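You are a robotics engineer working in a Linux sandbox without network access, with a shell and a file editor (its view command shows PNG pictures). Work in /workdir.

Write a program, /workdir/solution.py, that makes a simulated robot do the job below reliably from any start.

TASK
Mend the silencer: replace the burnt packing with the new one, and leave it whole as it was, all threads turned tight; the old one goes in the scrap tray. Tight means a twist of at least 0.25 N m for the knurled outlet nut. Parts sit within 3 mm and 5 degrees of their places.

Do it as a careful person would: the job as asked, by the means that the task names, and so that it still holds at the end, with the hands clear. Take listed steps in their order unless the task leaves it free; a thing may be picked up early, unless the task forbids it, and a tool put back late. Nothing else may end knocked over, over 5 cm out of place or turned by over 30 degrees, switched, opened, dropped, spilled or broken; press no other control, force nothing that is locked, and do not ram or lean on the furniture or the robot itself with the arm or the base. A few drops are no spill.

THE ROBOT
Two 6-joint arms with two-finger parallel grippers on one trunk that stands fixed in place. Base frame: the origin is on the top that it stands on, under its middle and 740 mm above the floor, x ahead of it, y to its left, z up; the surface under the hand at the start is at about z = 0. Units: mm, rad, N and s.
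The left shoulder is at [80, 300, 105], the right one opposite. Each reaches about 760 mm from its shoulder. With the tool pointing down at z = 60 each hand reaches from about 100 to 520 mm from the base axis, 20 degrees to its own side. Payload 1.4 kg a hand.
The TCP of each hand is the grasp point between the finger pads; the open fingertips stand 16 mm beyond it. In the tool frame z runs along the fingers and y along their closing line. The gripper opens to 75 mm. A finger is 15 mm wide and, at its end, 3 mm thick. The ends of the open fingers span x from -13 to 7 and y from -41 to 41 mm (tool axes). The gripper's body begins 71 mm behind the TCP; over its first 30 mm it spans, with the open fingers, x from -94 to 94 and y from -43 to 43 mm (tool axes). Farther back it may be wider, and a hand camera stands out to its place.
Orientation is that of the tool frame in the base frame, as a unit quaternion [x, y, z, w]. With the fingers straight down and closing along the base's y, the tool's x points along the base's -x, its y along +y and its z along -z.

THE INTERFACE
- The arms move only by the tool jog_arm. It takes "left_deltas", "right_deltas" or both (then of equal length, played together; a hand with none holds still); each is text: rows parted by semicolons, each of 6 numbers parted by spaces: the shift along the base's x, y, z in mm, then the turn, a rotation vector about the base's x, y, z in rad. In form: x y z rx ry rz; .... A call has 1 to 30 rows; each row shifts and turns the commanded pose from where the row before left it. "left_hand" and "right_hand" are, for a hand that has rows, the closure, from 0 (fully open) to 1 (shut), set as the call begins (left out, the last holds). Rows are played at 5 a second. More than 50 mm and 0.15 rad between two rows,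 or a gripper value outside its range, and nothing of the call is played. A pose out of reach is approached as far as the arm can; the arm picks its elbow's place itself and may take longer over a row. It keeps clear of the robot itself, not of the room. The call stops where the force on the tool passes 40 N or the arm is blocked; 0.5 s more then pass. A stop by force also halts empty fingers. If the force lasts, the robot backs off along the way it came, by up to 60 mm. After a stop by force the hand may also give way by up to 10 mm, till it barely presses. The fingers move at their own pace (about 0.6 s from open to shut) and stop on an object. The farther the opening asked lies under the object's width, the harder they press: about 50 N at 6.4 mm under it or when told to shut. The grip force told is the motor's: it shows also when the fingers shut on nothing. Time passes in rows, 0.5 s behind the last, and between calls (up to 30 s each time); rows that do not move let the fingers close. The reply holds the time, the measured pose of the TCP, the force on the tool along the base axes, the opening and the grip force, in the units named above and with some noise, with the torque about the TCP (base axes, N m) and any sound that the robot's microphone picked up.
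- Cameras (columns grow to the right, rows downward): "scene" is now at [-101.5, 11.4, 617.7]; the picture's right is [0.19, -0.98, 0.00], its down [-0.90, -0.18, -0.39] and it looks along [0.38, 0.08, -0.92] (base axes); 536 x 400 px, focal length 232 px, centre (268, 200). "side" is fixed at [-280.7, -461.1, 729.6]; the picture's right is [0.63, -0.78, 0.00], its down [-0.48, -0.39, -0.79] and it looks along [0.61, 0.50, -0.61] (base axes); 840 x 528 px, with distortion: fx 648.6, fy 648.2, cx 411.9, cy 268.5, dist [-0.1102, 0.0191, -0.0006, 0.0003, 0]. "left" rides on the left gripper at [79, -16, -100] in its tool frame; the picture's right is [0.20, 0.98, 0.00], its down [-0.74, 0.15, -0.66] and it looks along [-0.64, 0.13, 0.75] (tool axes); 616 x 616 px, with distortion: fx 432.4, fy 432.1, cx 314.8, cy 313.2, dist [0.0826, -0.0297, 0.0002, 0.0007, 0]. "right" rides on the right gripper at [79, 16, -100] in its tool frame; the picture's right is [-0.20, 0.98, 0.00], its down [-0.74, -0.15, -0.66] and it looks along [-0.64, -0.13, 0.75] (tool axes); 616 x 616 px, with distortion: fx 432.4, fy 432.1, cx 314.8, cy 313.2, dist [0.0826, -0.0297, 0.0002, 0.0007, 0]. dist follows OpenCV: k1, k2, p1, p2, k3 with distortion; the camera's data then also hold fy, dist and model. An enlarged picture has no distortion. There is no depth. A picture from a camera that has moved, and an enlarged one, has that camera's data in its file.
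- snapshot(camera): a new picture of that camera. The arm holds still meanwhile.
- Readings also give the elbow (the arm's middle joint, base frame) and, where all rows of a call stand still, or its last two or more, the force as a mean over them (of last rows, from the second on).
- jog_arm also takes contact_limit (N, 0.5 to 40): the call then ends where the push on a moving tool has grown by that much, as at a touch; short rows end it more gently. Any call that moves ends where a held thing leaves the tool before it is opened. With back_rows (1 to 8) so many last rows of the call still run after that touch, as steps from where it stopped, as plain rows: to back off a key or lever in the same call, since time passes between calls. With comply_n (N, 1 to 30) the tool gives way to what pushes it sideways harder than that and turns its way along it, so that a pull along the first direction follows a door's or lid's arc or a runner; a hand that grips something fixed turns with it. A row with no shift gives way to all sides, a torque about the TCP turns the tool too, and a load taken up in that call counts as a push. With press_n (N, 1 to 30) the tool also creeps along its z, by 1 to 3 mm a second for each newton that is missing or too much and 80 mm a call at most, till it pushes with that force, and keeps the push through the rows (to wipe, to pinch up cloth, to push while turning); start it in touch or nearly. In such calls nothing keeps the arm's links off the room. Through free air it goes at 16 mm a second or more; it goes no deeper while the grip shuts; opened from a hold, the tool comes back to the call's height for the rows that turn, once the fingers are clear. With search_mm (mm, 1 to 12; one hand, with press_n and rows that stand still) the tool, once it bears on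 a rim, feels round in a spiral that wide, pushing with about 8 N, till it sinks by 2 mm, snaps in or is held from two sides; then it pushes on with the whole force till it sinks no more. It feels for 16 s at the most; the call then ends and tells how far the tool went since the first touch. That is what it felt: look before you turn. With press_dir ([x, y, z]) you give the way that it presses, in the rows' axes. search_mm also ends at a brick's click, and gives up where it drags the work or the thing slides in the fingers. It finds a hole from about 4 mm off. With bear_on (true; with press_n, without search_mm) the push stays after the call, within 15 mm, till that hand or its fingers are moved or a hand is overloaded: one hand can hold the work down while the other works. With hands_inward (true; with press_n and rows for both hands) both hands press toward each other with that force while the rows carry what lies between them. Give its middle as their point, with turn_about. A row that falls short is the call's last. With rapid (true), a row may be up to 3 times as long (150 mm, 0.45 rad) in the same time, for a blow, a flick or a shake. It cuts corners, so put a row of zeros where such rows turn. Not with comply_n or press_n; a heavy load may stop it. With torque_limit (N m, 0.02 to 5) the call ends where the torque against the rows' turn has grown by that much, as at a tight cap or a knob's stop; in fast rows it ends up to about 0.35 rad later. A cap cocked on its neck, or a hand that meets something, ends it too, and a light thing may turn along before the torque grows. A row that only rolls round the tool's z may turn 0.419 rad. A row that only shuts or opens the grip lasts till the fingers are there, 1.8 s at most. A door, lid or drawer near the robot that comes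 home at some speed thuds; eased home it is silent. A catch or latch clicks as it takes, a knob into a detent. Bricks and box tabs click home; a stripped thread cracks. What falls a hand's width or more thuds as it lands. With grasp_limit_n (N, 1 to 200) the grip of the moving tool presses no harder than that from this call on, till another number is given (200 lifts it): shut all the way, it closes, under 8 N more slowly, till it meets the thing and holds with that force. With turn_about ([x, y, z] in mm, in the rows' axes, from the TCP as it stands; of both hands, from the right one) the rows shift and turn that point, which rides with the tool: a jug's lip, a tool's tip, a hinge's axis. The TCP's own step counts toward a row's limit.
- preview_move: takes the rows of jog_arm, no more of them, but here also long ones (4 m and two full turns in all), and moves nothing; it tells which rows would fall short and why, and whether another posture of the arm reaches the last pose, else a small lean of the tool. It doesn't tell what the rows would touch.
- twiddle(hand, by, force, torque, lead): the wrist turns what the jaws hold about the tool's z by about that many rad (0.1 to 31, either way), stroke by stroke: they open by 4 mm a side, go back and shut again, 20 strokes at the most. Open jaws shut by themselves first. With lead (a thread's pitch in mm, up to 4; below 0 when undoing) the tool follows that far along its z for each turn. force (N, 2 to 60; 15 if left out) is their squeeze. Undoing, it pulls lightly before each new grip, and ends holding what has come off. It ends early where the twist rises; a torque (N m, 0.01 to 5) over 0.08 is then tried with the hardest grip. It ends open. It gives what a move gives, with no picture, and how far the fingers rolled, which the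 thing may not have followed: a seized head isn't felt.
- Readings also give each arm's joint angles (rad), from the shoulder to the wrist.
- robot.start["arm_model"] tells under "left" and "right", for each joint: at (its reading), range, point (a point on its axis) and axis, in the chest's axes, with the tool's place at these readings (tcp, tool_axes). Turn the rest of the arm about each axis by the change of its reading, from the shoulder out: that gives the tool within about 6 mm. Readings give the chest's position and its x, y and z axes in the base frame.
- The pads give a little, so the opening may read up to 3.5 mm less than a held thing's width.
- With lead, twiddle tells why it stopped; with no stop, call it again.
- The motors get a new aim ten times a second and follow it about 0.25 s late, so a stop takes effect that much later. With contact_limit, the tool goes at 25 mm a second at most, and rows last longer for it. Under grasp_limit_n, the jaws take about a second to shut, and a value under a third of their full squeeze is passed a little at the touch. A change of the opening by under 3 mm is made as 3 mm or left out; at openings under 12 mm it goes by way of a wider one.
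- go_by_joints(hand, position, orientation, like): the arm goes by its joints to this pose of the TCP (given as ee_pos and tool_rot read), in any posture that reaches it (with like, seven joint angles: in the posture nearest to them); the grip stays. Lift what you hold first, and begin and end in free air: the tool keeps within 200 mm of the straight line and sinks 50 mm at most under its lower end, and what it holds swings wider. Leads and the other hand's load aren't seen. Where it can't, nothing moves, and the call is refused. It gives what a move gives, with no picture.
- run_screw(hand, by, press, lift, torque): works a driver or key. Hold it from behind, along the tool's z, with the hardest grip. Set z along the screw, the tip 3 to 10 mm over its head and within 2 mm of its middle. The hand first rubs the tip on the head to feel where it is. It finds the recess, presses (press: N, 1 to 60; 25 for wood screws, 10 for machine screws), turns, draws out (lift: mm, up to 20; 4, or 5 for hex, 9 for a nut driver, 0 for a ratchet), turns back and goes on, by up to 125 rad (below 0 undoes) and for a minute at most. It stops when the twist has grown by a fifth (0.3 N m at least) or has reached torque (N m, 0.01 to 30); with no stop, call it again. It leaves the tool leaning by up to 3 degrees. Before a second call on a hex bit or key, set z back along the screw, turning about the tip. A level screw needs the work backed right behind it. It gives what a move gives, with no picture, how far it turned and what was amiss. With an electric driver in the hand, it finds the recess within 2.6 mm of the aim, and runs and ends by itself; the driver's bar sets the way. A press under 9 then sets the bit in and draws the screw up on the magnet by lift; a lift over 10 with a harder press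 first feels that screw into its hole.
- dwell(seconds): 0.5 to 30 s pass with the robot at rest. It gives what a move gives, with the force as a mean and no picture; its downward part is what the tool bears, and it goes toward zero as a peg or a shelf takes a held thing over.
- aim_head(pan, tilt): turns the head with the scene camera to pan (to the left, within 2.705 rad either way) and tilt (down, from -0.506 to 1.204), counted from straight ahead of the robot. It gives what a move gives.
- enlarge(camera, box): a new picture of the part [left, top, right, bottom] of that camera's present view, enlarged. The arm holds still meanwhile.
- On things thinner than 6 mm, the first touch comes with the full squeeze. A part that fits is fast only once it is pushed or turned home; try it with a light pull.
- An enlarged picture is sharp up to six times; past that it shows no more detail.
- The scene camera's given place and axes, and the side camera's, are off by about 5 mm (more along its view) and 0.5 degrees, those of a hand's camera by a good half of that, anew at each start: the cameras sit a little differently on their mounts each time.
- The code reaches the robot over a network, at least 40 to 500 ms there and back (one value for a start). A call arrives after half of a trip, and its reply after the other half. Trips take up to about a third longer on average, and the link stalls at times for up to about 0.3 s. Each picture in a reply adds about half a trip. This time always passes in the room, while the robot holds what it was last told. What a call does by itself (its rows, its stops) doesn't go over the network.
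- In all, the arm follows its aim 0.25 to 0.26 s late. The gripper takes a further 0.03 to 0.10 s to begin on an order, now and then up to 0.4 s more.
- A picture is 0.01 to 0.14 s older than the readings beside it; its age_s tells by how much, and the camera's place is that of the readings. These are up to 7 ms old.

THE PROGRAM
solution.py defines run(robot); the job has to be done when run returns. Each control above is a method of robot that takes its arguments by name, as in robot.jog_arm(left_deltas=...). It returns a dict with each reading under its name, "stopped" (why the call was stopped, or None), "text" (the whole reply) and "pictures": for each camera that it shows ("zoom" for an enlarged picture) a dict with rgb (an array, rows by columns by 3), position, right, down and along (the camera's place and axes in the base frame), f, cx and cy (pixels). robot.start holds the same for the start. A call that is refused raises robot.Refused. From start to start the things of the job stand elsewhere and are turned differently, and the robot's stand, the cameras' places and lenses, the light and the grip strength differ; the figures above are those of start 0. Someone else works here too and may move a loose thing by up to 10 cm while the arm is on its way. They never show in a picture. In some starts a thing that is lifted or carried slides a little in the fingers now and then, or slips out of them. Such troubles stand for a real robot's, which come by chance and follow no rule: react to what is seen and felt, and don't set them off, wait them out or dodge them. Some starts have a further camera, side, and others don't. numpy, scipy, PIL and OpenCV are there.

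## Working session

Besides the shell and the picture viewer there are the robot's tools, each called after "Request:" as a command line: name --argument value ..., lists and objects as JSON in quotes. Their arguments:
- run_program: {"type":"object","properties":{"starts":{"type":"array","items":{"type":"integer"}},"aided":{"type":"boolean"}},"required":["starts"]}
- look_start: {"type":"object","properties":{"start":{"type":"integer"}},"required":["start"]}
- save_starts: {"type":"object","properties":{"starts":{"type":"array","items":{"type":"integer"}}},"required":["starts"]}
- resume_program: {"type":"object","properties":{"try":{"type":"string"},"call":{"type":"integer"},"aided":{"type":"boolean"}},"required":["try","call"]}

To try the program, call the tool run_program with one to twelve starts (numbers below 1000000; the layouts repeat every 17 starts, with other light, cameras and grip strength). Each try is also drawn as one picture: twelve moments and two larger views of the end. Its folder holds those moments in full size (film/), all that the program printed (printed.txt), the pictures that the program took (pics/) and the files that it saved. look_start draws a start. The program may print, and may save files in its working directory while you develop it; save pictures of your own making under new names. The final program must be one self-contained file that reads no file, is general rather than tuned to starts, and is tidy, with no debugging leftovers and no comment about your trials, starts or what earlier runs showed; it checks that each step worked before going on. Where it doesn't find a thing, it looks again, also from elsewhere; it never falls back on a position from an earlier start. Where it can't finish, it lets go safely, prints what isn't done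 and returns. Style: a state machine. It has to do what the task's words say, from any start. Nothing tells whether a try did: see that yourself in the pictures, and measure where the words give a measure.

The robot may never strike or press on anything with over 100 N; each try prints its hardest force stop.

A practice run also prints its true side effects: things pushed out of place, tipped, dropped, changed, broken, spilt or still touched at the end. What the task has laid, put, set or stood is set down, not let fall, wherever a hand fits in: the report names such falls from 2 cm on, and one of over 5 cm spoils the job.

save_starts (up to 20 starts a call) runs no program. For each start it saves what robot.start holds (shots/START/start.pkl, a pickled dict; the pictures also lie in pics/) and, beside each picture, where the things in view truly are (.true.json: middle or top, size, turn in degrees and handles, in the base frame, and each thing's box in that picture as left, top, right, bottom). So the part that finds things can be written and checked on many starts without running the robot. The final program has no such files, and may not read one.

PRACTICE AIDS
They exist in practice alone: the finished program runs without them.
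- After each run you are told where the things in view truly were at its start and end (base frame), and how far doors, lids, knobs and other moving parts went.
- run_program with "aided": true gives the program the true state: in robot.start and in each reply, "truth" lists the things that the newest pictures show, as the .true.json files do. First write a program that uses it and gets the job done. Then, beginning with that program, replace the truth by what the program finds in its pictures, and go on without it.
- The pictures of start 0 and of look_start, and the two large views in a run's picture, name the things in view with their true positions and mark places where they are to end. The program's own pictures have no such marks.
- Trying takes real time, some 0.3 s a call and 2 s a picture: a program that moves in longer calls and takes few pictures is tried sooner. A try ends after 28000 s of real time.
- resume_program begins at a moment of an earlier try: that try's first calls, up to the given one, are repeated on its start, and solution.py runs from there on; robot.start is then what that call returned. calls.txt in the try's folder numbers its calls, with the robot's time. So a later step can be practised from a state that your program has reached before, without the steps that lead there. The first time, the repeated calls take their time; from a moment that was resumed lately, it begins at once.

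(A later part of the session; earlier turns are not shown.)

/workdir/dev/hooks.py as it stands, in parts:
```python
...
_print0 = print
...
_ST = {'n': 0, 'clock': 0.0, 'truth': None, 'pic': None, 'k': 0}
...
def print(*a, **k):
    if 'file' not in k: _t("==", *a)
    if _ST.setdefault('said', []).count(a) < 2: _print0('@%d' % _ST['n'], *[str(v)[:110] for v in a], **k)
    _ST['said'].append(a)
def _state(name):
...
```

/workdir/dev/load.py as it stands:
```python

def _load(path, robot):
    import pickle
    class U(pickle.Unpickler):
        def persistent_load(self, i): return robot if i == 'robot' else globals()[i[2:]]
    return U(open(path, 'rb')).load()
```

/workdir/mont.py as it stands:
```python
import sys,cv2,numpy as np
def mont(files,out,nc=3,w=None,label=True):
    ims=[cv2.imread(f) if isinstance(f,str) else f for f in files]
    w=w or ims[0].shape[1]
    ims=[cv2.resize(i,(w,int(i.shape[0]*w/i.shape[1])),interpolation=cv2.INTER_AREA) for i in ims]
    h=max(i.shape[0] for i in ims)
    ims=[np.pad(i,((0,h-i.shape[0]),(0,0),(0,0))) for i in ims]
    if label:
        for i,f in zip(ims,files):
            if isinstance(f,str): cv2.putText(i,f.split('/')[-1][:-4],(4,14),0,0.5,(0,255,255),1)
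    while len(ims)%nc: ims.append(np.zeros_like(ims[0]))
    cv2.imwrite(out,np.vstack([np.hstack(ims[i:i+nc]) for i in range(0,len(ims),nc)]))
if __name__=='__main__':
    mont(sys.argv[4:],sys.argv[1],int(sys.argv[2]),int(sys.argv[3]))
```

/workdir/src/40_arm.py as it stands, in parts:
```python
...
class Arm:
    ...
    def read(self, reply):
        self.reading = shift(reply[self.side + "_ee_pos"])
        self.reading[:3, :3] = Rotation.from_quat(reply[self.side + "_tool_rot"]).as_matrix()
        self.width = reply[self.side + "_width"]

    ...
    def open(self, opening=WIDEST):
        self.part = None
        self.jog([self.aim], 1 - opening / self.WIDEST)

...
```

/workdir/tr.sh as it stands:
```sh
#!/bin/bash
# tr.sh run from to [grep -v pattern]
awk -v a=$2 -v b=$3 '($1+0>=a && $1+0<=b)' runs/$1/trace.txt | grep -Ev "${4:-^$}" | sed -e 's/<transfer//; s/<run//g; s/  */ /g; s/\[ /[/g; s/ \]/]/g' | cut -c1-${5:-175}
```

Request:
run_program --starts '[1,3,4,8,10,11]' --aided true

```text
start 1: the program ran to its end; ended at 418 s after 233 calls; force stops 0; side effects: none; picture: runs/022_start1/film.png
truly, at the start (base frame, mm): new packing middle [155.0, -100.0, 25.0], turned 71.0 degrees; silencer can middle [290.0, -150.0, 59.0], turned -90.0 degrees; silencer end cap middle [290.0, -150.0, 106.0], turned -90.0 degrees; knurled outlet nut middle [290.0, -150.0, 124.0], turned -90.0 degrees; scrap tray top [300.0, 110.0, 4.0], turned -90.0 degrees; leaflet middle [551.0, 157.0, 133.0], turned -94.0 degrees; scrap tray middle [300.0, 110.0, 18.0], turned -90.0 degrees; spray can middle [710.0, 450.0, 105.0], turned -114.0 degrees
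truly, at the end (base frame, mm): new packing middle [155.0, -100.0, 25.0], turned 71.0 degrees; silencer can middle [323.0, -547.0, 45.0], turned -150.0 degrees; silencer end cap middle [323.0, -547.0, 92.0], turned -150.0 degrees; knurled outlet nut middle [348.0, -342.0, 9.0], turned -65.0 degrees; scrap tray top [300.0, 110.0, 4.0], turned -90.0 degrees; scrap tray middle [300.0, 110.0, 18.0], turned -90.0 degrees
@191 Setback: the left arm stopped: left hand out of reach, approached as far as the arm can.
@193 Setback: the left arm stopped: left hand out of reach, approached as far as the arm can.
@195 Setback: the left arm stopped: left hand out of reach, approached as far as the arm can.
@197 Setback: the left arm stopped: left hand out of reach, approached as far as the arm can.
@199 Setback: the left arm stopped: left hand out of reach, approached as far as the arm can.
@201 Setback: the left arm stopped: left hand out of reach, approached as far as the arm can.
@203 Setback: the left arm stopped: left hand out of reach, approached as far as the arm can.
@205 Setback: the left arm stopped: left hand out of reach, approached as far as the arm can.
@207 Setback: the left arm stopped: left hand out of reach, approached as far as the arm can.
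@209 Setback: the left arm stopped: left hand out of reach, approached as far as the arm can.
@211 Setback: the left arm stopped: left hand out of reach, approached as far as the arm can.
@213 Setback: the left arm stopped: left hand out of reach, approached as far as the arm can.
@215 Setback: the left arm stopped: left hand out of reach, approached as far as the arm can.
@217 Setback: the left arm stopped: left hand out of reach, approached as far as the arm can.
@219 Setback: the left arm stopped: left hand out of reach, approached as far as the arm can.
@221 Setback: the left arm stopped: left hand out of reach, approached as far as the arm can.
@223 Setback: the left arm stopped: left hand out of reach, approached as far as the arm can.
@225 Setback: the left arm stopped: left hand out of reach, approached as far as the arm can.
@227 Setback: the left arm stopped: left hand out of reach, approached as far as the arm can.
@229 Setback: the left arm stopped: left hand out of reach, approached as far as the arm can.
@231 Setback: the left arm stopped: left hand out of reach, approached as far as the arm can.
@233 The left hand could not get clear: the left arm stopped: left hand out of reach, approached as far as the arm 
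@233 Not done: the new packing is not in its place; the can is not in its place; the nut is not in its place; the n

start 3: the program ran to its end; ended at 576 s after 378 calls; force stops 0; side effects: none; picture: runs/022_start3/film.png
truly, at the start (base frame, mm): new packing middle [275.0, -351.0, 25.0], turned 140.0 degrees; silencer can middle [240.0, -100.0, 59.0], turned -90.0 degrees; silencer end cap middle [240.0, -100.0, 106.0], turned -90.0 degrees; knurled outlet nut middle [240.0, -100.0, 124.0], turned -90.0 degrees; scrap tray top [250.0, 160.0, 4.0], turned -90.0 degrees; scrap tray middle [250.0, 160.0, 18.0], turned -90.0 degrees; leaflet middle [490.0, 77.0, 133.0], turned -98.0 degrees; spray can middle [660.0, 500.0, 105.0], turned -114.0 degrees
truly, at the end (base frame, mm): 
@276 Setback: no hand has room to take the nut.
@281 Setback: no hand has room to take the nut.
@286 Setback: no hand has room to take the nut.
@292 Setback: no hand has room to take the nut.
@297 Setback: no hand has room to take the nut.
@302 Setback: no hand has room to take the nut.
@307 Setback: no hand has room to take the nut.
@312 Setback: no hand has room to take the nut.
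@317 Setback: no hand has room to take the nut.
@322 Setback: no hand has room to take the nut.
@327 Setback: no hand has room to take the nut.
@332 Setback: no hand has room to take the nut.
@337 Setback: no hand has room to take the nut.
@343 Setback: no hand has room to take the nut.
@348 Setback: no hand has room to take the nut.
@353 Setback: no hand has room to take the nut.
@358 Setback: no hand has room to take the nut.
@363 Setback: no hand has room to take the nut.
@368 Setback: no hand has room to take the nut.
@373 Setback: no hand has room to take the nut.
@378 Setback: no hand has room to take the nut.
@378 Not done: the nut is not in its place; the nut has not been tightened.

start 4: the program ran to its end; ended at 957 s after 533 calls; force stops 0; side effects: none; picture: runs/022_start4/film.png
truly, at the start (base frame, mm): new packing middle [98.0, -140.0, 25.0], turned -20.0 degrees; silencer can middle [290.0, -100.0, 59.0], turned -90.0 degrees; silencer end cap middle [290.0, -100.0, 106.0], turned -90.0 degrees; knurled outlet nut middle [290.0, -100.0, 124.0], turned -90.0 degrees; scrap tray top [300.0, 160.0, 4.0], turned -90.0 degrees; scrap tray middle [300.0, 160.0, 18.0], turned -90.0 degrees; leaflet middle [565.0, 17.0, 133.0], turned -72.0 degrees; spray can middle [710.0, 500.0, 105.0], turned -114.0 degrees
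truly, at the end (base frame, mm): new packing middle [290.0, -100.0, 59.0], turned -3.0 degrees; silencer can middle [291.0, -100.0, 59.0], turned -89.0 degrees; silencer end cap middle [290.0, -100.0, 106.0], turned -89.0 degrees; knurled outlet nut middle [290.0, -100.0, 125.0], turned -73.0 degrees; burnt packing middle [306.0, 159.0, 39.0], turned -53.0 degrees; scrap tray top [300.0, 160.0, 4.0], turned -90.0 degrees; scrap tray middle [300.0, 160.0, 18.0], turned -90.0 degrees
@238 Setback: the new packing does not go down into its place.
@288 Setback: the new packing does not go down into its place.
@533 The silencer is mended.

start 8: the program ran to its end; ended at 1702 s after 1202 calls; force stops 0; side effects: none; picture: runs/022_start8/film.png
truly, at the start (base frame, mm): new packing middle [251.0, -120.0, 25.0], turned 8.0 degrees; silencer can middle [290.0, 50.0, 59.0], turned -90.0 degrees; silencer end cap middle [290.0, 50.0, 106.0], turned -90.0 degrees; knurled outlet nut middle [290.0, 50.0, 124.0], turned -90.0 degrees; scrap tray top [300.0, 310.0, 4.0], turned -90.0 degrees; scrap tray middle [300.0, 310.0, 18.0], turned -90.0 degrees; leaflet middle [575.0, 235.0, 133.0], turned -104.0 degrees; anti-seize tin middle [710.0, -530.0, 35.0], turned -67.0 degrees
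truly, at the end (base frame, mm): new packing middle [251.0, -120.0, 25.0], turned 8.0 degrees; silencer can middle [290.0, 50.0, 59.0], turned -90.0 degrees; silencer end cap middle [290.0, 50.0, 106.0], turned -90.0 degrees; knurled outlet nut middle [306.0, 501.0, 9.0], turned 40.0 degrees; scrap tray top [300.0, 310.0, 4.0], turned -90.0 degrees; scrap tray middle [300.0, 310.0, 18.0], turned -90.0 degrees
@119 Setback: the can is not where it was.
@176 Setback: not found: can.
@230 Setback: not found: can.
@284 Setback: not found: can.
@338 Setback: not found: can.
@392 Setback: not found: can.
@446 Setback: not found: can.
@500 Setback: not found: can.
@554 Setback: not found: can.
@608 Setback: not found: can.
@662 Setback: not found: can.
@716 Setback: not found: can.
@770 Setback: not found: can.
@824 Setback: not found: can.
@878 Setback: not found: can.
@932 Setback: not found: can.
@986 Setback: not found: can.
@1040 Setback: not found: can.
@1094 Setback: not found: can.
@1148 Setback: not found: can.
@1202 Setback: not found: can.
@1202 Not done: the new packing is not in its place; the can is not in its place; the nut is not in its place; the b

start 10: the program ran to its end; ended at 986 s after 568 calls; force stops 0; side effects: none; picture: runs/022_start10/film.png
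truly, at the start (base frame, mm): new packing middle [215.0, 27.0, 25.0], turned -2.0 degrees; silencer can middle [290.0, 0.0, 59.0], turned -90.0 degrees; silencer end cap middle [290.0, 0.0, 106.0], turned -90.0 degrees; knurled outlet nut middle [290.0, 0.0, 124.0], turned -90.0 degrees; scrap tray top [300.0, 260.0, 4.0], turned -90.0 degrees; scrap tray middle [300.0, 260.0, 18.0], turned -90.0 degrees; leaflet middle [592.0, 109.0, 133.0], turned -78.0 degrees; anti-seize tin middle [710.0, -580.0, 35.0], turned -67.0 degrees; spray can middle [710.0, 600.0, 105.0], turned -114.0 degrees
truly, at the end (base frame, mm): new packing middle [290.0, 1.0, 59.0], turned -20.0 degrees; silencer can middle [290.0, 1.0, 59.0], turned -95.0 degrees; silencer end cap middle [289.0, 0.0, 106.0], turned -95.0 degrees; knurled outlet nut middle [290.0, 0.0, 125.0], turned -31.0 degrees; burnt packing middle [307.0, 256.0, 39.0], turned -27.0 degrees; scrap tray top [300.0, 260.0, 4.0], turned -90.0 degrees; scrap tray middle [300.0, 260.0, 18.0], turned -90.0 degrees
@258 Setback: the new packing does not go down into its place.
@309 Setback: the new packing does not go down into its place.
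@440 Setback: the nut is not where it was.
@568 The silencer is mended.

start 11: the program ran to its end; ended at 633 s after 428 calls; force stops 0; side effects: none; picture: runs/022_start11/film.png
truly, at the start (base frame, mm): new packing middle [31.0, -109.0, 25.0], turned 69.0 degrees; silencer can middle [240.0, 0.0, 59.0], turned -90.0 degrees; silencer end cap middle [240.0, 0.0, 106.0], turned -90.0 degrees; knurled outlet nut middle [240.0, 0.0, 124.0], turned -90.0 degrees; scrap tray top [250.0, 260.0, 4.0], turned -90.0 degrees; leaflet middle [571.0, 217.0, 133.0], turned -99.0 degrees; scrap tray middle [250.0, 260.0, 18.0], turned -90.0 degrees; anti-seize tin middle [660.0, -580.0, 35.0], turned -67.0 degrees; spray can middle [660.0, 600.0, 105.0], turned -114.0 degrees
truly, at the end (base frame, mm): new packing middle [241.0, 0.0, 59.0], turned -166.0 degrees; silencer can middle [240.0, 0.0, 59.0], turned -87.0 degrees; silencer end cap middle [240.0, 0.0, 106.0], turned -88.0 degrees; knurled outlet nut middle [311.0, 455.0, 9.0], turned -15.0 degrees; burnt packing middle [257.0, 258.0, 39.0], turned -4.0 degrees; scrap tray top [250.0, 260.0, 4.0], turned -90.0 degrees; scrap tray middle [250.0, 260.0, 18.0], turned -90.0 degrees
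@328 Setback: no hand has room to take the nut.
@333 Setback: no hand has room to take the nut.
@338 Setback: no hand has room to take the nut.
@343 Setback: no hand has room to take the nut.
@348 Setback: no hand has room to take the nut.
@353 Setback: no hand has room to take the nut.
@358 Setback: no hand has room to take the nut.
@363 Setback: no hand has room to take the nut.
@368 Setback: no hand has room to take the nut.
@373 Setback: no hand has room to take the nut.
@378 Setback: no hand has room to take the nut.
@383 Setback: no hand has room to take the nut.
@388 Setback: no hand has room to take the nut.
@393 Setback: no hand has room to take the nut.
@398 Setback: no hand has room to take the nut.
@403 Setback: no hand has room to take the nut.
@408 Setback: no hand has room to take the nut.
@413 Setback: no hand has room to take the nut.
@418 Setback: no hand has room to take the nut.
@423 Setback: no hand has room to take the nut.
@428 Setback: no hand has room to take the nut.
@428 Not done: the nut is not in its place; the nut has not been tightened.
```

```bash
cd /workdir && python3 - <<'E'
p='dev/hooks.py'; s=open(p).read()
s=s.replace("""    _print0('@%d' % _ST['n'], *[str(v)[:110] for v in a], **k)""","""    if _ST.setdefault('said', []).count(a) < 2: _print0('@%d' % _ST['n'], *[str(v)[:110] for v in a], **k)
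    _ST['said'].append(a)""")
open(p,'w').write(s)
E
grep "==" runs/022_start1/trace.txt | head -18 | cut -c1-150; ./tr.sh 022_start1 182 195 "fit Fix|share" 260
```

```text
  1   1.4 == survey  None 
  8   8.2 == choose  None [('bur', 'fix'), ('new', 'tab'), ('can', 'fix'), ('nut', 'fix')]
  8   8.2 == unscrew_nut nut table 
106 242.6 == deliver nut table 
116 261.9 == survey nut table 
122 265.4 == choose nut table [('bur', 'fix'), ('new', 'tab'), ('can', 'fix'), ('nut', 'tab')]
122 265.4 == pick_up can table 
138 292.9 == deliver can table 
147 310.1 == survey can table 
154 312.8 == choose can table [('bur', 'fix'), ('new', 'tab'), ('can', 'tab'), ('nut', 'tab')]
154 312.8 == pick_up burnt packing tray 
168 338.1 == deliver burnt packing tray 
179 355.2 == survey burnt packing tray 
187 362.1 == choose burnt packing tray [('bur', 'tra'), ('new', 'tab'), ('can', 'tab'), ('nut', 'tab')]
187 362.1 == pick_up new packing fixture 
191 375.5 == Setback: the left arm stopped: left hand out of reach, approached as far as the arm can.
191 375.5 == recover new packing fixture 
193 377.8 == Setback: the left arm stopped: left hand out of reach, approached as far as the arm can.
182 362.1 fit Tra recognise<confirm<keep_track s0.81 n64 at [301. 102.4 -0.8] tilt 3.2 d [-1.6 0.3 -0.8 0.9 2.9 0.5] 
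183 362.1 fit old recognise<confirm<keep_track s0.67 n78 at [303.9 103.9 38.] tilt 1.0 d [-0.2 -1.5 -0.5 -0.6 0.8 0.] burnt[302, 112, 39]/0
184 362.1 fit new recognise<confirm<keep_track s0.78 n114 at [156.2 -108.1 25.5] tilt 89.9 d [-0.1 0.1 0.1 0.1 0.2 0.] new[155, -100, 25]/90
185 362.1 fit can recognise<confirm<keep_track s0.78 n190 at [322.6 -555.4 46.3] tilt 0.1 d [-0.4 -0.1 0.5 -0.5 -0.4 -0.] can[323, -547, 45]/0 cap[323, -547, 92]/0
186 362.1 fit nut recognise<confirm<keep_track s0.79 n80 at [348.8 -350.7 9.1] tilt 0.9 d [4.1 2.4 0.6 -0.6 -0.1 -0.] nut[348, -342, 9]/0
187 362.1 fit can recognise<check_cap<update s0.79 n190 at [322.8 -555.6 46.1] tilt 0.1 d [-0.3 -0.3 0.3 -0.5 -0.3 -0.] can[323, -547, 45]/0 cap[323, -547, 92]/0
187 362.1 fit cap check_cap<update<survey s0.97 n40 at [323.2 -555.5 93.7] tilt 1.2 d [0.5 -0. 0.6 -0.9 -0.7 -0.] cap[323, -547, 92]/0
187 362.1 == choose burnt packing tray [('bur', 'tra'), ('new', 'tab'), ('can', 'tab'), ('nut', 'tab')]
187 362.1 == pick_up new packing fixture 
189 368.3 l open<reach_for<pick_up n1 d [0. 0. 0.] c0.08 p [178.6 485.4 230.] lag [0.3 -0.2 -0. -0.2 -0. 0.] F [-0.7 1. 0.3] Tz -0.01 w 69.1 
190 372.6 l travel<reach_for<pick_up n17 d [191. -376.7 -56.] p [368.5 111.5 170.7] lag [0.8 -0.4 -0.3 0.1 0. 0.1] F [0.7 0.1 1.3] Tz -0.07 w 69.1 
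191 375.5 l travel<reach_for<pick_up n16 d [-260.2 -214.9 -94.7] p [155.3 -115.8 124.7] lag [0. 0. 0. 0. 0. 0.] F [3.9 -1.1 2.4] Tz 0.02 w 69.1 !! ['left hand out of reach, approached as far as the arm can: row 10 (row 10: the arm would meet the other arm; sho
191 375.5 == Setback: the left arm stopped: left hand out of reach, approached as far as the arm can.
191 375.5 == recover new packing fixture 
192 376.8 l open<recover n1 d [0. 0. 0.] c0.00 p [155.4 -114.4 125.3] lag [-0.1 -1.4 -0.5 -0.4 -0.1 -0.3] F [5.5 5.3 -0.9] Tz 0.01 w 74.9 !! ['the left forearm leant on something, up to 11 N']
193 377.8 l back_off<recover n7 d [-49.3 10.3 48.4] p [155.4 -114.4 125.3] lag [0. 0. 0. 0. 0. 0.] F [4.2 5.3 -1.1] Tz -0.02 w 74.9 !! ['left hand out of reach, approached as far as the arm can: row 1 (row 1: the arm would meet the other arm; short by 3.0 mm a
193 377.8 == Setback: the left arm stopped: left hand out of reach, approached as far as the arm can.
193 377.8 == recover new packing fixture 
194 378.8 l open<recover n1 d [0. 0. 0.] c0.00 p [155.4 -114.4 125.3] lag [0. 0. 0. 0. 0. 0.] F [3.9 5.5 -0.1] Tz 0.01 w 74.9 !! ['the left forearm leant on something, up to 9 N']
195 379.9 l back_off<recover n7 d [-49.3 10.3 48.4] p [155.4 -114.4 125.3] lag [0. 0. 0. 0. 0. 0.] F [4.2 6. 0.1] Tz 0.01 w 74.9 !! ['left hand out of reach, approached as far as the arm can: row 2 (row 2: the arm would meet the other arm; short by 10.0 mm and
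195 379.9 == Setback: the left arm stopped: left hand out of reach, approached as far as the arm can.
195 379.9 == recover new packing fixture 
```

```bash
cd /workdir && ./tr.sh 022_start8 108 128 "share" 200
```

```text
108 237.7 l back_off<let_go<put n3 d [-3.7 -3.1 29.4] p [293.7 495.9 42.4] lag [1. 2.3 2.1 0.3 -0.3 0.3] F [-4.1 -2.1 -2.6] Tz -0.02 w 58.8 
109 237.7 fit Fix look<sight<let_go s0.00 n0 at [287.7 44.3 0.] tilt 0.0 d [0. 0. 0. 0. 0. 0.] 
109 237.7 fit nut sight<let_go<put s0.75 n80 at [300.7 503.3 9.] tilt 0.8 d [0.1 -0.1 0.1 0.9 -0.1 -0.] nut[306, 501, 9]/0
109 237.7 == survey nut table 
110 240.5 l travel<rest<survey n9 d [-115.5 -10.6 180.3] p [179.3 484.9 225.3] lag [-0.6 0.5 1.2 0.4 -0.4 0.2] F [0.4 -1. -1.3] Tz 0.02 w 58.8 
112 240.5 fit Tra recognise<confirm<keep_track s0.95 n64 at [299.5 305.2 -1.8] tilt 1.0 d [0.6 0.5 -1.1 -0. -0.1 0.1] tray[300, 310, 18]/0
113 240.5 fit new recognise<confirm<keep_track s0.91 n78 at [249.2 -125.7 24.6] tilt 88.9 d [0.6 -0.2 -1. 0.4 0.1 0.] new[251, -120, 25]/90
114 240.5 fit nut recognise<confirm<keep_track s0.80 n80 at [303. 494.5 7.7] tilt 0.6 d [2.3 -8.8 -1.3 -0.2 -0.2 -0.] nut[306, 501, 9]/0
115 240.5 fit can recognise<check_cap<update s0.91 n174 at [286.3 44.3 61.3] tilt 0.2 d [-1.4 -0.1 2.3 -0.1 -0.2 0.] can[290, 50, 59]/0 cap[290, 50, 106]/0
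115 240.5 fit cap check_cap<update<survey s0.97 n40 at [286.4 44.4 108.3] tilt 0.3 d [0.3 0. 0. 0.1 -0.1 0.] cap[290, 50, 106]/0
115 240.5 == choose nut table [('bur', 'fix'), ('new', 'tab'), ('can', 'fix'), ('nut', 'tab')]
115 240.5 == pick_up can table 
117 243.8 r open<reach_for<pick_up n1 d [0. 0. 0.] c0.00 p [178.9 -484.3 229.8] lag [-0.1 -0.8 0.2 -0.1 -0.1 0.] F [-0.2 -0.7 0.2] Tz -0.02 w 75.0 
118 249.2 r travel<reach_for<pick_up n24 d [78.9 479.8 -85.] p [258.7 -10.6 142.1] lag [-2.1 0.8 -0.6 0.2 0. 0.5] F [0.6 -0.3 1.6] Tz 0.01 w 75.0 
119 249.2 fit Fix look<sight<reach_for s0.32 n190 at [281.3 81.8 37.8] tilt 5.5 d [-6.4 37.5 37.8 4. -3.8 3.3] 
119 249.2 fit can sight<reach_for<pick_up s0.38 n104 at [276.5 76.4 96.2] tilt 6.0 d [-11.3 32.1 37.2 4.2 -4.2 3.2] can[290, 50, 59]/0 cap[290, 50, 106]/0
119 249.2 == Setback: the can is not where it was.
119 249.2 == recover can table 
120 251.0 r open<recover n1 d [0. 0. 0.] c0.00 p [258.8 -10.6 142.] lag [-2.2 0.8 -0.5 0.3 -0. 0.4] F [1.1 0.6 0.7] Tz 0.03 w 75.0 
121 253.0 r back_off<recover n7 d [-25.3 -43.1 48.5] p [231.9 -51.7 188.7] lag [-0.2 -0.6 2.5 0.3 0. 0.4] F [0.5 1.6 -0.7] Tz -0.06 w 75.0 
121 253.0 == survey can table 
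122 258.4 r travel<rest<survey n24 d [-55.8 -435.9 36.] p [177.8 -483.7 229.4] lag [-1.2 -0.6 0.1 -0.2 0.1 -0.2] F [0.1 1.6 -4.6] Tz 0.07 w 75.0 
124 258.4 fit Tra recognise<confirm<keep_track s0.86 n64 at [298.9 305. -1.5] tilt 1.2 d [0.1 0.3 -0.8 -0.2 0.4 0.5] tray[300, 310, 18]/0
125 258.4 fit new recognise<confirm<keep_track s0.90 n78 at [249.3 -125.7 24.5] tilt 88.9 d [0.7 -0.2 -1.1 0.4 0.1 0.1] new[251, -120, 25]/90
126 258.4 fit can recognise<find_on_core<keep_track s0.90 n174 at [286.9 44.4 60.5] tilt 0.2 d can[290, 50, 59]/0 cap[290, 50, 106]/0
127 258.4 fit can recognise<find<keep_track s0.16 n197 at [596.5 255.8 29.3] tilt 89.9 d can[290, 50, 59]/0 cap[290, 50, 106]/0
128 258.4 fit nut recognise<confirm<keep_track s0.79 n80 at [303. 494.5 7.7] tilt 0.6 d [2.3 -8.8 -1.4 -0.2 -0.2 -0.] nut[306, 501, 9]/0
```

```bash
cd /workdir && ./tr.sh 022_start8 115 127 "fit|<" 200; python3 mont.py view/a.png 3 520 runs/022_start8/o119.jpg runs/022_start8/o126.jpg $(ls runs/022_start1/film/* | tail -1); grep -a "meet" runs/022_start1/trace.txt | head -1 | cut -c150-700; grep "fit Fix\|fit Gri" runs/022_start8/trace.txt | head -8 | cut -c1-150
```

```text
115 240.5 share teal 0.23
115 240.5 == choose nut table [('bur', 'fix'), ('new', 'tab'), ('can', 'fix'), ('nut', 'tab')]
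115 240.5 == pick_up can table 
119 249.2 == Setback: the can is not where it was.
119 249.2 == recover can table 
121 253.0 == survey can table 
124 258.4 share dark 0.88
125 258.4 share white 0.97
126 258.4 share teal 0.12
1 !! ['left hand out of reach, approached as far as the arm can: row 10 (row 10: the arm would meet the other arm; short by 16.0 mm and 0.017 rad)', 'the left forearm leant on something, up to 10 N']
  0   0.0    fit Gri learn_mount<__init__<__init__ s0.91 n90 at [ 2.8 -0.2 -5.5] tilt 0.2 d [ 2.8 -0.2 -5.5 -0.2 -0.1  0.1] 
  0   0.0    fit Gri learn_mount<__init__<__init__ s0.94 n90 at [-3.6  0.5  4.1] tilt 0.1 d [-3.6  0.5  4.1 -0.  -0.1 -0.1] 
  5   7.8    fit Fix find_fixture<update<survey s0.88 n328 at [293.5  45.  -13.9] tilt 0.7 d  
  5   7.8    fit Fix find_fixture<update<survey s0.87 n329 at [293.4  45.1 -13.6] tilt 0.6 d [  5.6   0.7 -13.6  -0.6   0.2   0.2] 
 11  19.5    fit Fix look<sight<reach_for s0.81 n171 at [283.4  41.1  -3.9] tilt 1.7 d [-4.4 -3.3 -3.9 -1.4  1.   2.4] 
 13  21.2    fit Fix look<sight<reach_for s0.84 n184 at [287.9  45.1  -0.3] tilt 0.1 d [ 0.2  0.7 -0.3 -0.1  0.1  0.1] 
 15  22.6    fit Fix look<sight<reach_for s0.85 n189 at [287.7  44.8   0.1] tilt 0.0 d [-0.   0.4  0.1 -0.   0.   0. ] 
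 23  38.3    fit Fix look<sight<release_nut s0.80 n192 at [289.7  44.5  -0.1] tilt 0.5 d [ 2.   0.1 -0.1 -0.1 -0.4  0.1] 
```

View /workdir/view/a.png

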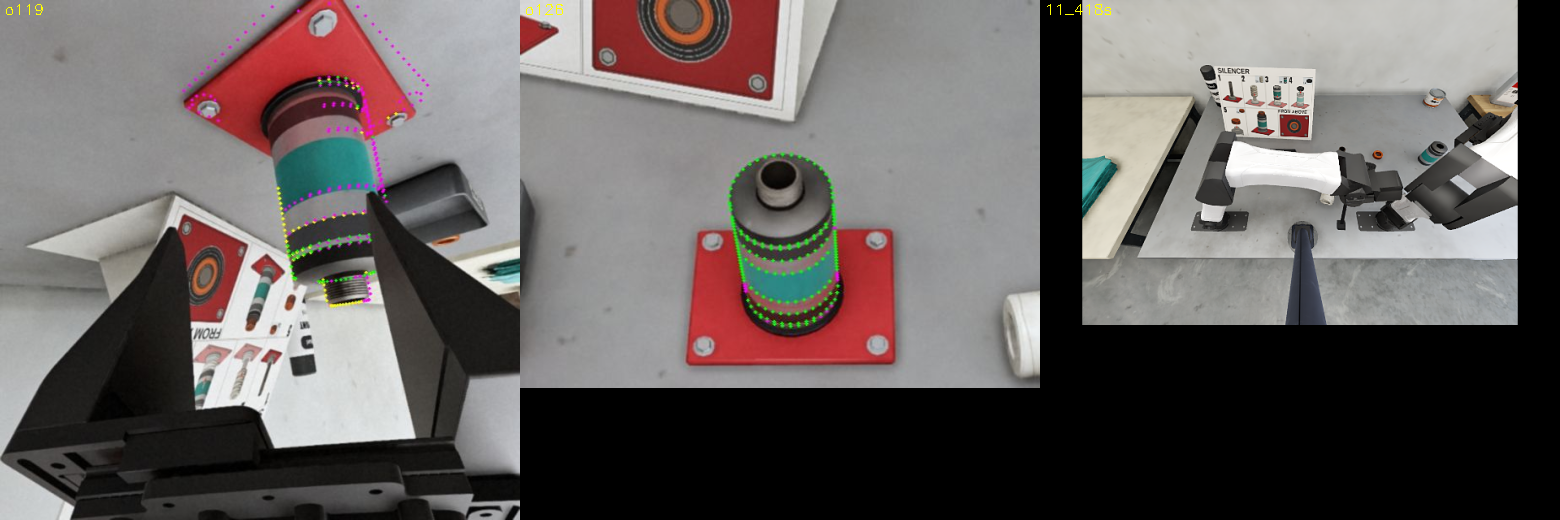

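```bash
cd /workdir && cat dev/env.py dev/load.py; cat /tmp/t12.py | head -30; ./tr.sh 022_start4 205 240 "fit Fix|share" 200
```

```text
import sys,json,pickle,glob,time
for _f in sorted(glob.glob('/workdir/src/*.py')): exec(compile(open(_f).read(),_f,'exec'))
sys.path.insert(0,'/workdir'); from mont import mont
np.set_printoptions(precision=2,suppress=True,linewidth=170)
def draw(view,group,pose,screens=(),im=None,col=(0,255,255)):
    im=np.clip(view.rgb[:,:,::-1],0,255).astype(np.uint8).copy() if im is None else im
    o=Outline(view,group,pose,screens)
    if len(o.points):
        off,ok=o.match(3)
        for u,g in zip(o.pixels,ok&(abs(off)<1.5)): cv2.circle(im,(int(u[0]*16),int(u[1]*16)),18,col if g else (255,0,255),-1,cv2.LINE_AA,4)
    return im
exec(open('/workdir/dev/load.py').read())

def _load(path, robot):
    import pickle
    class U(pickle.Unpickler):
        def persistent_load(self, i): return robot if i == 'robot' else globals()[i[2:]]
    return U(open(path, 'rb')).load()
exec(open('/workdir/dev/env.py').read())
class FR:
    def aim_head(s,**k): pass
r=FR();r.start=pickle.load(open('shots/0/start.pkl','rb'));J=Job(r)
for a in J.scene.arms:
  for sw in (0.9,-0.7,-1.3):
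    p=J.hands.post(a,sw,190,185,0.15);q=a.joints(p);print(q,a.margin(q),J.planner.gaps(a,q[None]))
print(NUT.reversible,CAN.reversible,CAP.reversible,CAPPED_CAN.reversible,packing('white').reversible)
205 377.3 l pass_gate<put<deliver n21 d [-0.1 -0.1 -0.2] p [291.4 -96. 176.1] lag [-0.6 1.2 -4.7 0.8 0.2 -0.1] F [0.6 -0.1 0.7] Tz -0.02 w 50.4 
206 377.3 fit new measure_grip<look<pass_gate s0.69 n114 at [287.6 -103. 165.4] tilt 0.6 d [0.2 0. 0. 0. -0.4 0.] new[294, -92, 172]/160
207 382.1 l pass_gate<put<deliver n19 d [4.4 0.1 -0.3] p [293.3 -96.9 176.3] lag [2. 2.2 -4.9 1. -0.2 0.2] F [4.1 -3.6 3.3] Tz 0.06 w 50.4 
208 386.4 l pass_gate<put<deliver n18 d [-4.5 -0.2 0.1] p [291.2 -97.8 176.] lag [-0.4 3. -4.6 1.1 -0. 0.1] F [1.3 -1.6 1.8] Tz -0.02 w 50.4 
209 386.4 fit new measure_grip<look<pass_gate s0.71 n114 at [287.4 -104.7 165.6] tilt 0.8 d [0.4 0.4 0. 0.7 -0.7 0.] new[293, -95, 172]/160
210 388.0 l reach<steer<pass_gate n3 d [0.6 3.6 9.2] p [289.7 -91.7 179.4] lag [1.4 0.2 1.6 -0.1 -0.1 0.1] F [-1.6 1.3 -1.5] Tz -0.02 w 50.4 
211 389.0 l reach<steer<pass_gate n2 d [1.4 -2.9 6.5] p [292.2 -94.4 185.9] lag [0.4 -0.1 1.5 -0.4 0. 0.1] F [-2.5 2.1 -1.1] Tz -0.07 w 50.4 
212 389.0 fit new measure_grip<look<steer s0.70 n114 at [288.7 -101.5 175.4] tilt 0.6 d [-0. -0.4 -0.1 -0.9 -0.1 0.] new[294, -91, 181]/160
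213 390.3 l reach<steer<pass_gate n1 d [-0.7 -0.2 -3.3] p [292.1 -94.2 182.7] lag [-0.4 -0.4 1.2 -0.1 0.3 -0.] F [1.1 -0.7 0.2] Tz 0.00 w 50.4 
214 390.3 fit new measure_grip<look<steer s0.65 n114 at [288.4 -101.2 172.2] tilt 0.5 d [0.1 -0. -0. -0. -0.1 0.] new[294, -91, 178]/160
214 390.3 fit new measure_grip<look<steer s0.65 n114 at [288.4 -101.2 172.2] tilt 0.5 d [0.1 -0. -0. -0. -0.1 0.] new[294, -91, 178]/160
214 390.3 fit new measure_grip<look<steer s0.48 n114 at [286.6 -104.5 172.3] tilt 7.4 d new[294, -91, 178]/160
215 391.8 l reach<steer<pass_gate n1 d [-0.6 -0.4 -3.3] p [290.8 -94.7 180.2] lag [0.2 -0.3 0.7 -0.2 0. 0.2] F [4.5 -4.6 2.5] Tz -0.05 w 50.4 
216 391.8 fit new measure_grip<look<steer s0.66 n114 at [288.7 -101.6 169.3] tilt 0.4 d [-0.1 -0.2 0. -0.4 0.1 0.] new[295, -91, 175]/160
217 394.5 l sink<pass_gate<put n8 d [0.2 -0.1 -11.9] p [291.1 -96.2 175.8] lag [-0. 1.3 -7.1 1.1 0.3 0.2] F [1.6 0.2 2.4] Tz -0.02 w 50.4 
218 394.5 fit new measure_grip<look<sink s0.71 n114 at [287.7 -103.3 165.4] tilt 0.5 d [-0.1 0.4 0.1 0.7 0.2 -0.] new[295, -92, 172]/161
219 399.7 l pass_gate<put<deliver n21 d [-0.3 -0.2 0.] p [291.2 -96.8 175.9] lag [-0. 1.9 -7.3 1.3 0.4 0.1] F [1.6 -1.7 3.4] Tz 0.03 w 50.4 
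220 399.7 fit new measure_grip<look<pass_gate s0.68 n114 at [287.6 -103.6 165.4] tilt 0.4 d [0.1 0.2 0. 0.4 -0.2 -0.] new[294, -93, 172]/161
221 404.5 l pass_gate<put<deliver n19 d [4.5 0.2 -0.2] p [292.5 -97.7 175.9] lag [3.2 2.9 -7.2 1.3 0.1 0.3] F [0.1 -1.3 1.7] Tz 0.02 w 50.4 
222 408.8 l pass_gate<put<deliver n18 d [-4.6 -0.2 0.] p [291.1 -98.8 175.9] lag [0.1 3.8 -7.4 1.8 0.5 0.2] F [1.5 -2. 2.4] Tz 0.02 w 50.4 
223 408.8 fit new measure_grip<look<pass_gate s0.71 n114 at [287.7 -105.3 165.8] tilt 0.6 d [0.1 0.2 -0. 0.4 -0.1 0.] new[293, -96, 172]/161
224 410.4 l reach<steer<pass_gate n3 d [0.3 4.1 8.8] p [288.6 -91.5 178.] lag [2.6 0.4 0.1 0.2 -0.3 0.2] F [-5.2 4.6 -3.9] Tz -0.03 w 50.4 
225 411.6 l reach<steer<pass_gate n3 d [2.4 -3.3 7.9] p [292.3 -94. 184.9] lag [1.4 -0.5 0.9 -0.6 -0.2 0.] F [-3.1 2.6 -2.] Tz 0.05 w 50.4 
226 411.6 fit new measure_grip<look<steer s0.67 n114 at [288.9 -100.5 174.3] tilt 0.7 d [-0.2 -0.1 -0.1 -0.2 0.2 0.] new[294, -91, 180]/160
227 412.9 l reach<steer<pass_gate n1 d [-0.9 -0.9 -2.1] p [293. -94.7 179.1] lag [-0.6 -0.6 4.4 -0.9 -0.3 -0.] F [1.8 -1.2 0.7] Tz 0.02 w 50.4 
228 413.8 l reach<steer<pass_gate n1 d [-1.8 -0.2 3.7] p [291.4 -95. 182.7] lag [-0.7 -0.5 4.4 -0.9 -0. -0.1] F [3.5 -3. 2.] Tz 0.00 w 50.4 
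229 413.8 fit new measure_grip<look<steer s0.69 n114 at [288. -102.2 172.] tilt 0.7 d [-0.1 -0.5 0.1 -0.8 0.2 0.] new[295, -91, 178]/160
230 415.0 l reach<steer<pass_gate n1 d [-0.4 0.3 -2.9] p [291.4 -94.2 179.6] lag [-1. -0.8 4.5 -0.5 -0.3 -0.1] F [1.4 -0.9 1.1] Tz -0.01 w 50.4 
231 415.0 fit new measure_grip<look<steer s0.65 n114 at [287.9 -101.4 169.3] tilt 0.5 d [0.2 -0. 0. -0.1 -0.3 0.] new[294, -91, 175]/160
231 415.0 fit new measure_grip<look<steer s0.65 n114 at [287.9 -101.4 169.3] tilt 0.5 d [0.2 -0. 0. -0.1 -0.3 0.] new[294, -91, 175]/160
231 415.0 fit new measure_grip<look<steer s0.53 n114 at [286.5 -102.8 168.1] tilt 4.3 d new[294, -91, 175]/160
232 418.1 l sink<pass_gate<put n8 d [-0.1 -0.2 -12.] p [291. -95.5 176.] lag [-0.6 0.5 -4.1 0.4 0.5 -0.1] F [0.6 0.4 1.1] Tz 0.00 w 50.4 
233 418.1 fit new measure_grip<look<sink s0.68 n114 at [287.5 -102.4 165.7] tilt 0.9 d [-0.2 0.2 -0. 0.5 0.3 -0.] new[294, -92, 172]/161
234 423.4 l pass_gate<put<deliver n21 d [-0.2 -0.1 -0.] p [291.6 -96.2 176.3] lag [-1.1 1.2 -4.3 0.5 0.4 -0.1] F [1.5 -1.5 1.5] Tz 0.00 w 50.4 
235 423.4 fit new measure_grip<look<pass_gate s0.68 n114 at [288.1 -103.2 165.7] tilt 0.7 d [0.1 0.2 0. 0.3 -0.1 0.] new[294, -93, 172]/161
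236 428.1 l pass_gate<put<deliver n19 d [4.4 0.1 -0.2] p [293.4 -96.7 176.1] lag [1.5 1.8 -4.2 0.6 0.1 0.] F [-0.1 -0.6 0.5] Tz 0.01 w 50.4 
237 432.4 l pass_gate<put<deliver n18 d [-4.5 -0.2 0.1] p [290.4 -98. 176.2] lag [0.1 2.9 -4.3 0.9 0.2 0.1] F [1.4 -1.9 1.7] Tz 0.00 w 50.4 
238 432.4 fit new measure_grip<look<pass_gate s0.70 n114 at [287.3 -104.9 165.8] tilt 0.7 d [0.2 0.2 0. 0.3 -0.2 0.] new[293, -95, 172]/161
238 432.4 == Setback: the new packing does not go down into its place.
238 432.4 == recover new packing fixture 
239 433.6 l recover n1 d [0. 0. 0.] p [290.2 -98.1 176.2] lag [0.1 2.9 -4.3 0.9 0.2 0.1] F [1.9 -1.8 1.5] Tz 0.02 w 50.4 
239 433.6 == deliver new packing fixture 
240 434.7 l reach<clear_core<put n2 d [-0.1 0.1 10.3] p [287.9 -95.6 182.8] lag [2.4 0.4 -0.3 0.2 -0.4 0.2] F [0.5 0.6 -0.1] Tz -0.03 w 50.4 
```

```bash
cd /workdir && ./tr.sh 022_start4 178 203 "fit Fix|share" 200 | grep -v "recognise"; ls runs/022_start4/o19* runs/022_start4/o20*
```

```text
178 329.9 l open<reach_for<pick_up n1 d [0. 0. 0.] c0.08 p [179.1 485.3 227.] lag [-0.7 0.3 1.1 0.1 -0. 0.1] F [-0.1 -0.5 0.2] Tz -0.02 w 69.0 
179 334.1 l travel<reach_for<pick_up n18 d [207.5 -307.7 -62.7] p [379.5 192.2 162.8] lag [-0.2 -0. -1.3 0.1 0.1 -0.2] F [-0.4 0.2 1.3] Tz 0.06 w 69.0 
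180 338.2 l travel<reach_for<pick_up n17 d [-273.9 -290.3 -88.] p [115.3 -87.6 74.3] lag [-0.3 -0.1 -1.9 0.5 0.1 -0.2] F [-0.3 1.5 0.4] Tz 0.00 w 69.0 
181 338.2 fit new sight<reach_for<pick_up s0.70 n114 at [94.7 -143.9 28.7] tilt 90.1 d [-0.9 -2.1 3.6 -0.1 -0.2 0.4] new[98, -140, 25]/90
182 339.6 l reach<reach_for<pick_up n2 d [-3.6 -7.9 -2.] p [111.7 -93.3 70.3] lag [-0.1 -2.1 0.1 0. -0. 0.1] F [-1. 1.4 -0.2] Tz -0.03 w 69.0 
183 339.6 fit new sight<reach_for<pick_up s0.74 n114 at [95. -144.2 28.5] tilt 90.0 d [0.3 -0.3 -0.1 0.1 -0. 0.3] new[98, -140, 25]/90
184 341.6 l reach<reach_for<pick_up n5 d [-9.3 -27.3 -23.6] p [103.7 -120.8 46.4] lag [-0.9 -1.6 -0.1 0.1 -0.1 0.1] F [-1.1 1.2 0.1] Tz -0.01 w 69.0 
185 341.6 fit new sight<reach_for<pick_up s0.75 n114 at [93.6 -144.1 29.3] tilt 90.2 d [-1.4 0.1 0.7 -0.2 0. -0.4] new[98, -140, 25]/90
186 343.2 l reach<reach_for<pick_up n3 d [-8. -16.5 -16.8] p [95.4 -136.7 29.1] lag [-0.2 -1.9 0.2 -0.4 -0.3 -0.1] F [0.2 3.8 0.1] Tz -0.06 w 69.0 
187 345.7 l shut<close_on<pick_up n2 d [0. 0. 0.] c1.00 {'grasp_limit_n': 15} p [96.2 -138.7 29.7] lag [-1. 0.1 -0.6 -0. -0. -0.3] F [0.3 -0.4 0.9] Tz 0.00 w 50.4 
188 346.9 l reach<lift<pick_up n3 d [-0. 0.1 14.2] p [95.6 -135.6 38.3] lag [-0.4 -2.9 5.1 -0.8 -0.1 -0.2] F [0.2 0.7 -4.1] Tz -0.06 w 50.4 
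189 348.0 l reach<lift<pick_up n2 d [0.6 -3. 5.7] p [95.8 -139.8 45.1] lag [0.1 -1.9 3.7 -0.7 0.1 -0.1] F [2.3 -5.5 -0.3] Tz -0.02 w 50.4 
190 348.0 fit new measure_grip<look<lift s0.53 n72 at [94.2 -145.6 44.7] tilt 89.7 d [0.3 -0.4 0.3 0.5 -0.2 -0.2] new[98, -142, 41]/90
190 348.0 fit new measure_grip<look<lift s0.60 n72 at [94.3 -147.4 42.9] tilt 85.6 d [0.4 -2.2 -1.5 4.3 -1.5 -0.6] new[98, -142, 41]/90
190 348.0 fit new measure_grip<look<lift s0.74 n114 at [94. -147.2 34.4] tilt 71.2 d new[98, -142, 41]/90
191 350.5 l reach<lift<pick_up n6 d [-0.4 1.5 30.1] p [96.9 -139.5 74.1] lag [-1.4 -1.1 4.6 -0.6 0.1 -0.2] F [-0.3 2.2 -0.9] Tz 0.07 w 50.4 
192 350.5 fit new measure_grip<look<lift s0.74 n114 at [93.7 -146.8 63.5] tilt 71.3 d [0. 0.1 -0. 0. -0. 0.] new[97, -142, 70]/90
192 350.5 == deliver new packing fixture 
193 357.3 l travel<put<deliver n29 d [86.6 19.1 74.2] p [176.8 -123.8 155.1] lag [2.1 -0.7 0.5 -0.3 0.1 0.4] F [2.2 -2.9 1.5] Tz -0.08 w 50.4 
194 363.8 l travel<put<deliver n29 d [113.4 31.1 33.6] p [289.8 -95.7 191.7] lag [0.9 -1.1 -1.2 0.1 0.4 0.] F [0.2 -0.1 -0.1] Tz -0.01 w 50.4 
195 363.8 fit new measure_grip<look<put s0.70 n114 at [286.3 -102.8 181.5] tilt 1.5 d [0.4 -0.3 0. -0.5 -0.6 0.] new[292, -91, 189]/162
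196 365.2 l reach<steer<pass_gate n2 d [1.8 0.4 -7.3] p [290.5 -95.4 184.2] lag [1.7 -0.3 -0. -0.2 0. -0.1] F [2.4 -2.6 0.8] Tz -0.06 w 50.4 
197 365.2 fit new measure_grip<look<steer s0.69 n114 at [287.3 -101.8 173.] tilt 1.3 d [-0.6 -0.2 -0.1 -0.4 1.1 0.] new[294, -91, 180]/161
198 366.6 l reach<steer<pass_gate n2 d [0.1 -0.1 -1.3] p [293.4 -94.8 181.6] lag [-1.1 -0.6 1.8 -0.4 -0.4 -0.1] F [2.2 -0.4 1.1] Tz -0.01 w 50.4 
199 367.5 l reach<steer<pass_gate n1 d [-2. 0.2 1.4] p [291. -94.7 180.7] lag [-0.7 -0.4 4. -0.5 -0.5 -0.1] F [0.7 -1.7 -0.4] Tz -0.01 w 50.4 
200 367.5 fit new measure_grip<look<steer s0.63 n114 at [287.3 -101.9 170.2] tilt 0.5 d [0.1 -0.3 0. -0.6 -0.1 0.] new[295, -90, 176]/160
200 367.5 fit new measure_grip<look<steer s0.64 n114 at [287.3 -101.9 170.2] tilt 0.5 d [0.1 -0.4 0.1 -0.7 -0.1 0.] new[295, -90, 176]/160
200 367.5 fit new measure_grip<look<steer s0.57 n72 at [290.7 -93.6 172.3] tilt 18.8 d new[295, -90, 176]/160
201 369.1 l reach<steer<pass_gate n1 d [-0.1 0. -0.9] p [291.1 -93.5 179.5] lag [-0.4 -1.3 4.1 -0.4 -0.5 -0.] F [0.8 -0.2 -0.9] Tz -0.01 w 50.4 
202 369.1 fit new measure_grip<look<steer s0.63 n114 at [287.5 -100.6 168.7] tilt 0.3 d [0.1 -0.1 -0. -0.3 -0.1 0.] new[295, -89, 176]/159
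202 369.1 fit new measure_grip<look<steer s0.64 n114 at [287.5 -100.6 168.7] tilt 0.3 d [0.1 -0.1 -0.1 -0.3 -0.1 0.] new[295, -89, 176]/159
202 369.1 fit new measure_grip<look<steer s0.50 n114 at [285.5 -102.7 167.1] tilt 5.7 d new[295, -89, 176]/159
203 372.0 l sink<pass_gate<put n8 d [-0.2 -0.2 -12.1] p [292.1 -95.6 175.7] lag [-1.4 0.8 -4.4 0.9 0.4 -0.1] F [1.4 -2.1 1.7] Tz 0.05 w 50.4 
runs/022_start4/o190.jpg
runs/022_start4/o192.jpg
runs/022_start4/o195.jpg
runs/022_start4/o197.jpg
runs/022_start4/o200.jpg
runs/022_start4/o202.jpg
runs/022_start4/o204.jpg
runs/022_start4/o206.jpg
runs/022_start4/o209.jpg
```

```bash
cd /workdir && ls runs/022_start4/pics | grep -E "^(18|19|20)" | head -20; python3 mont.py view/a.png 3 616 runs/022_start4/o185.jpg runs/022_start4/o192.jpg runs/022_start4/o200.jpg
```

```text
182_left.json
182_left.png
184_left.json
184_left.png
186_left.json
186_left.png
187_scene.json
187_scene.png
188_zoom.json
188_zoom.png
190_left.json
190_left.png
192_left.json
192_left.png
195_left.json
195_left.png
197_scene.json
197_scene.png
198_zoom.json
198_zoom.png
```

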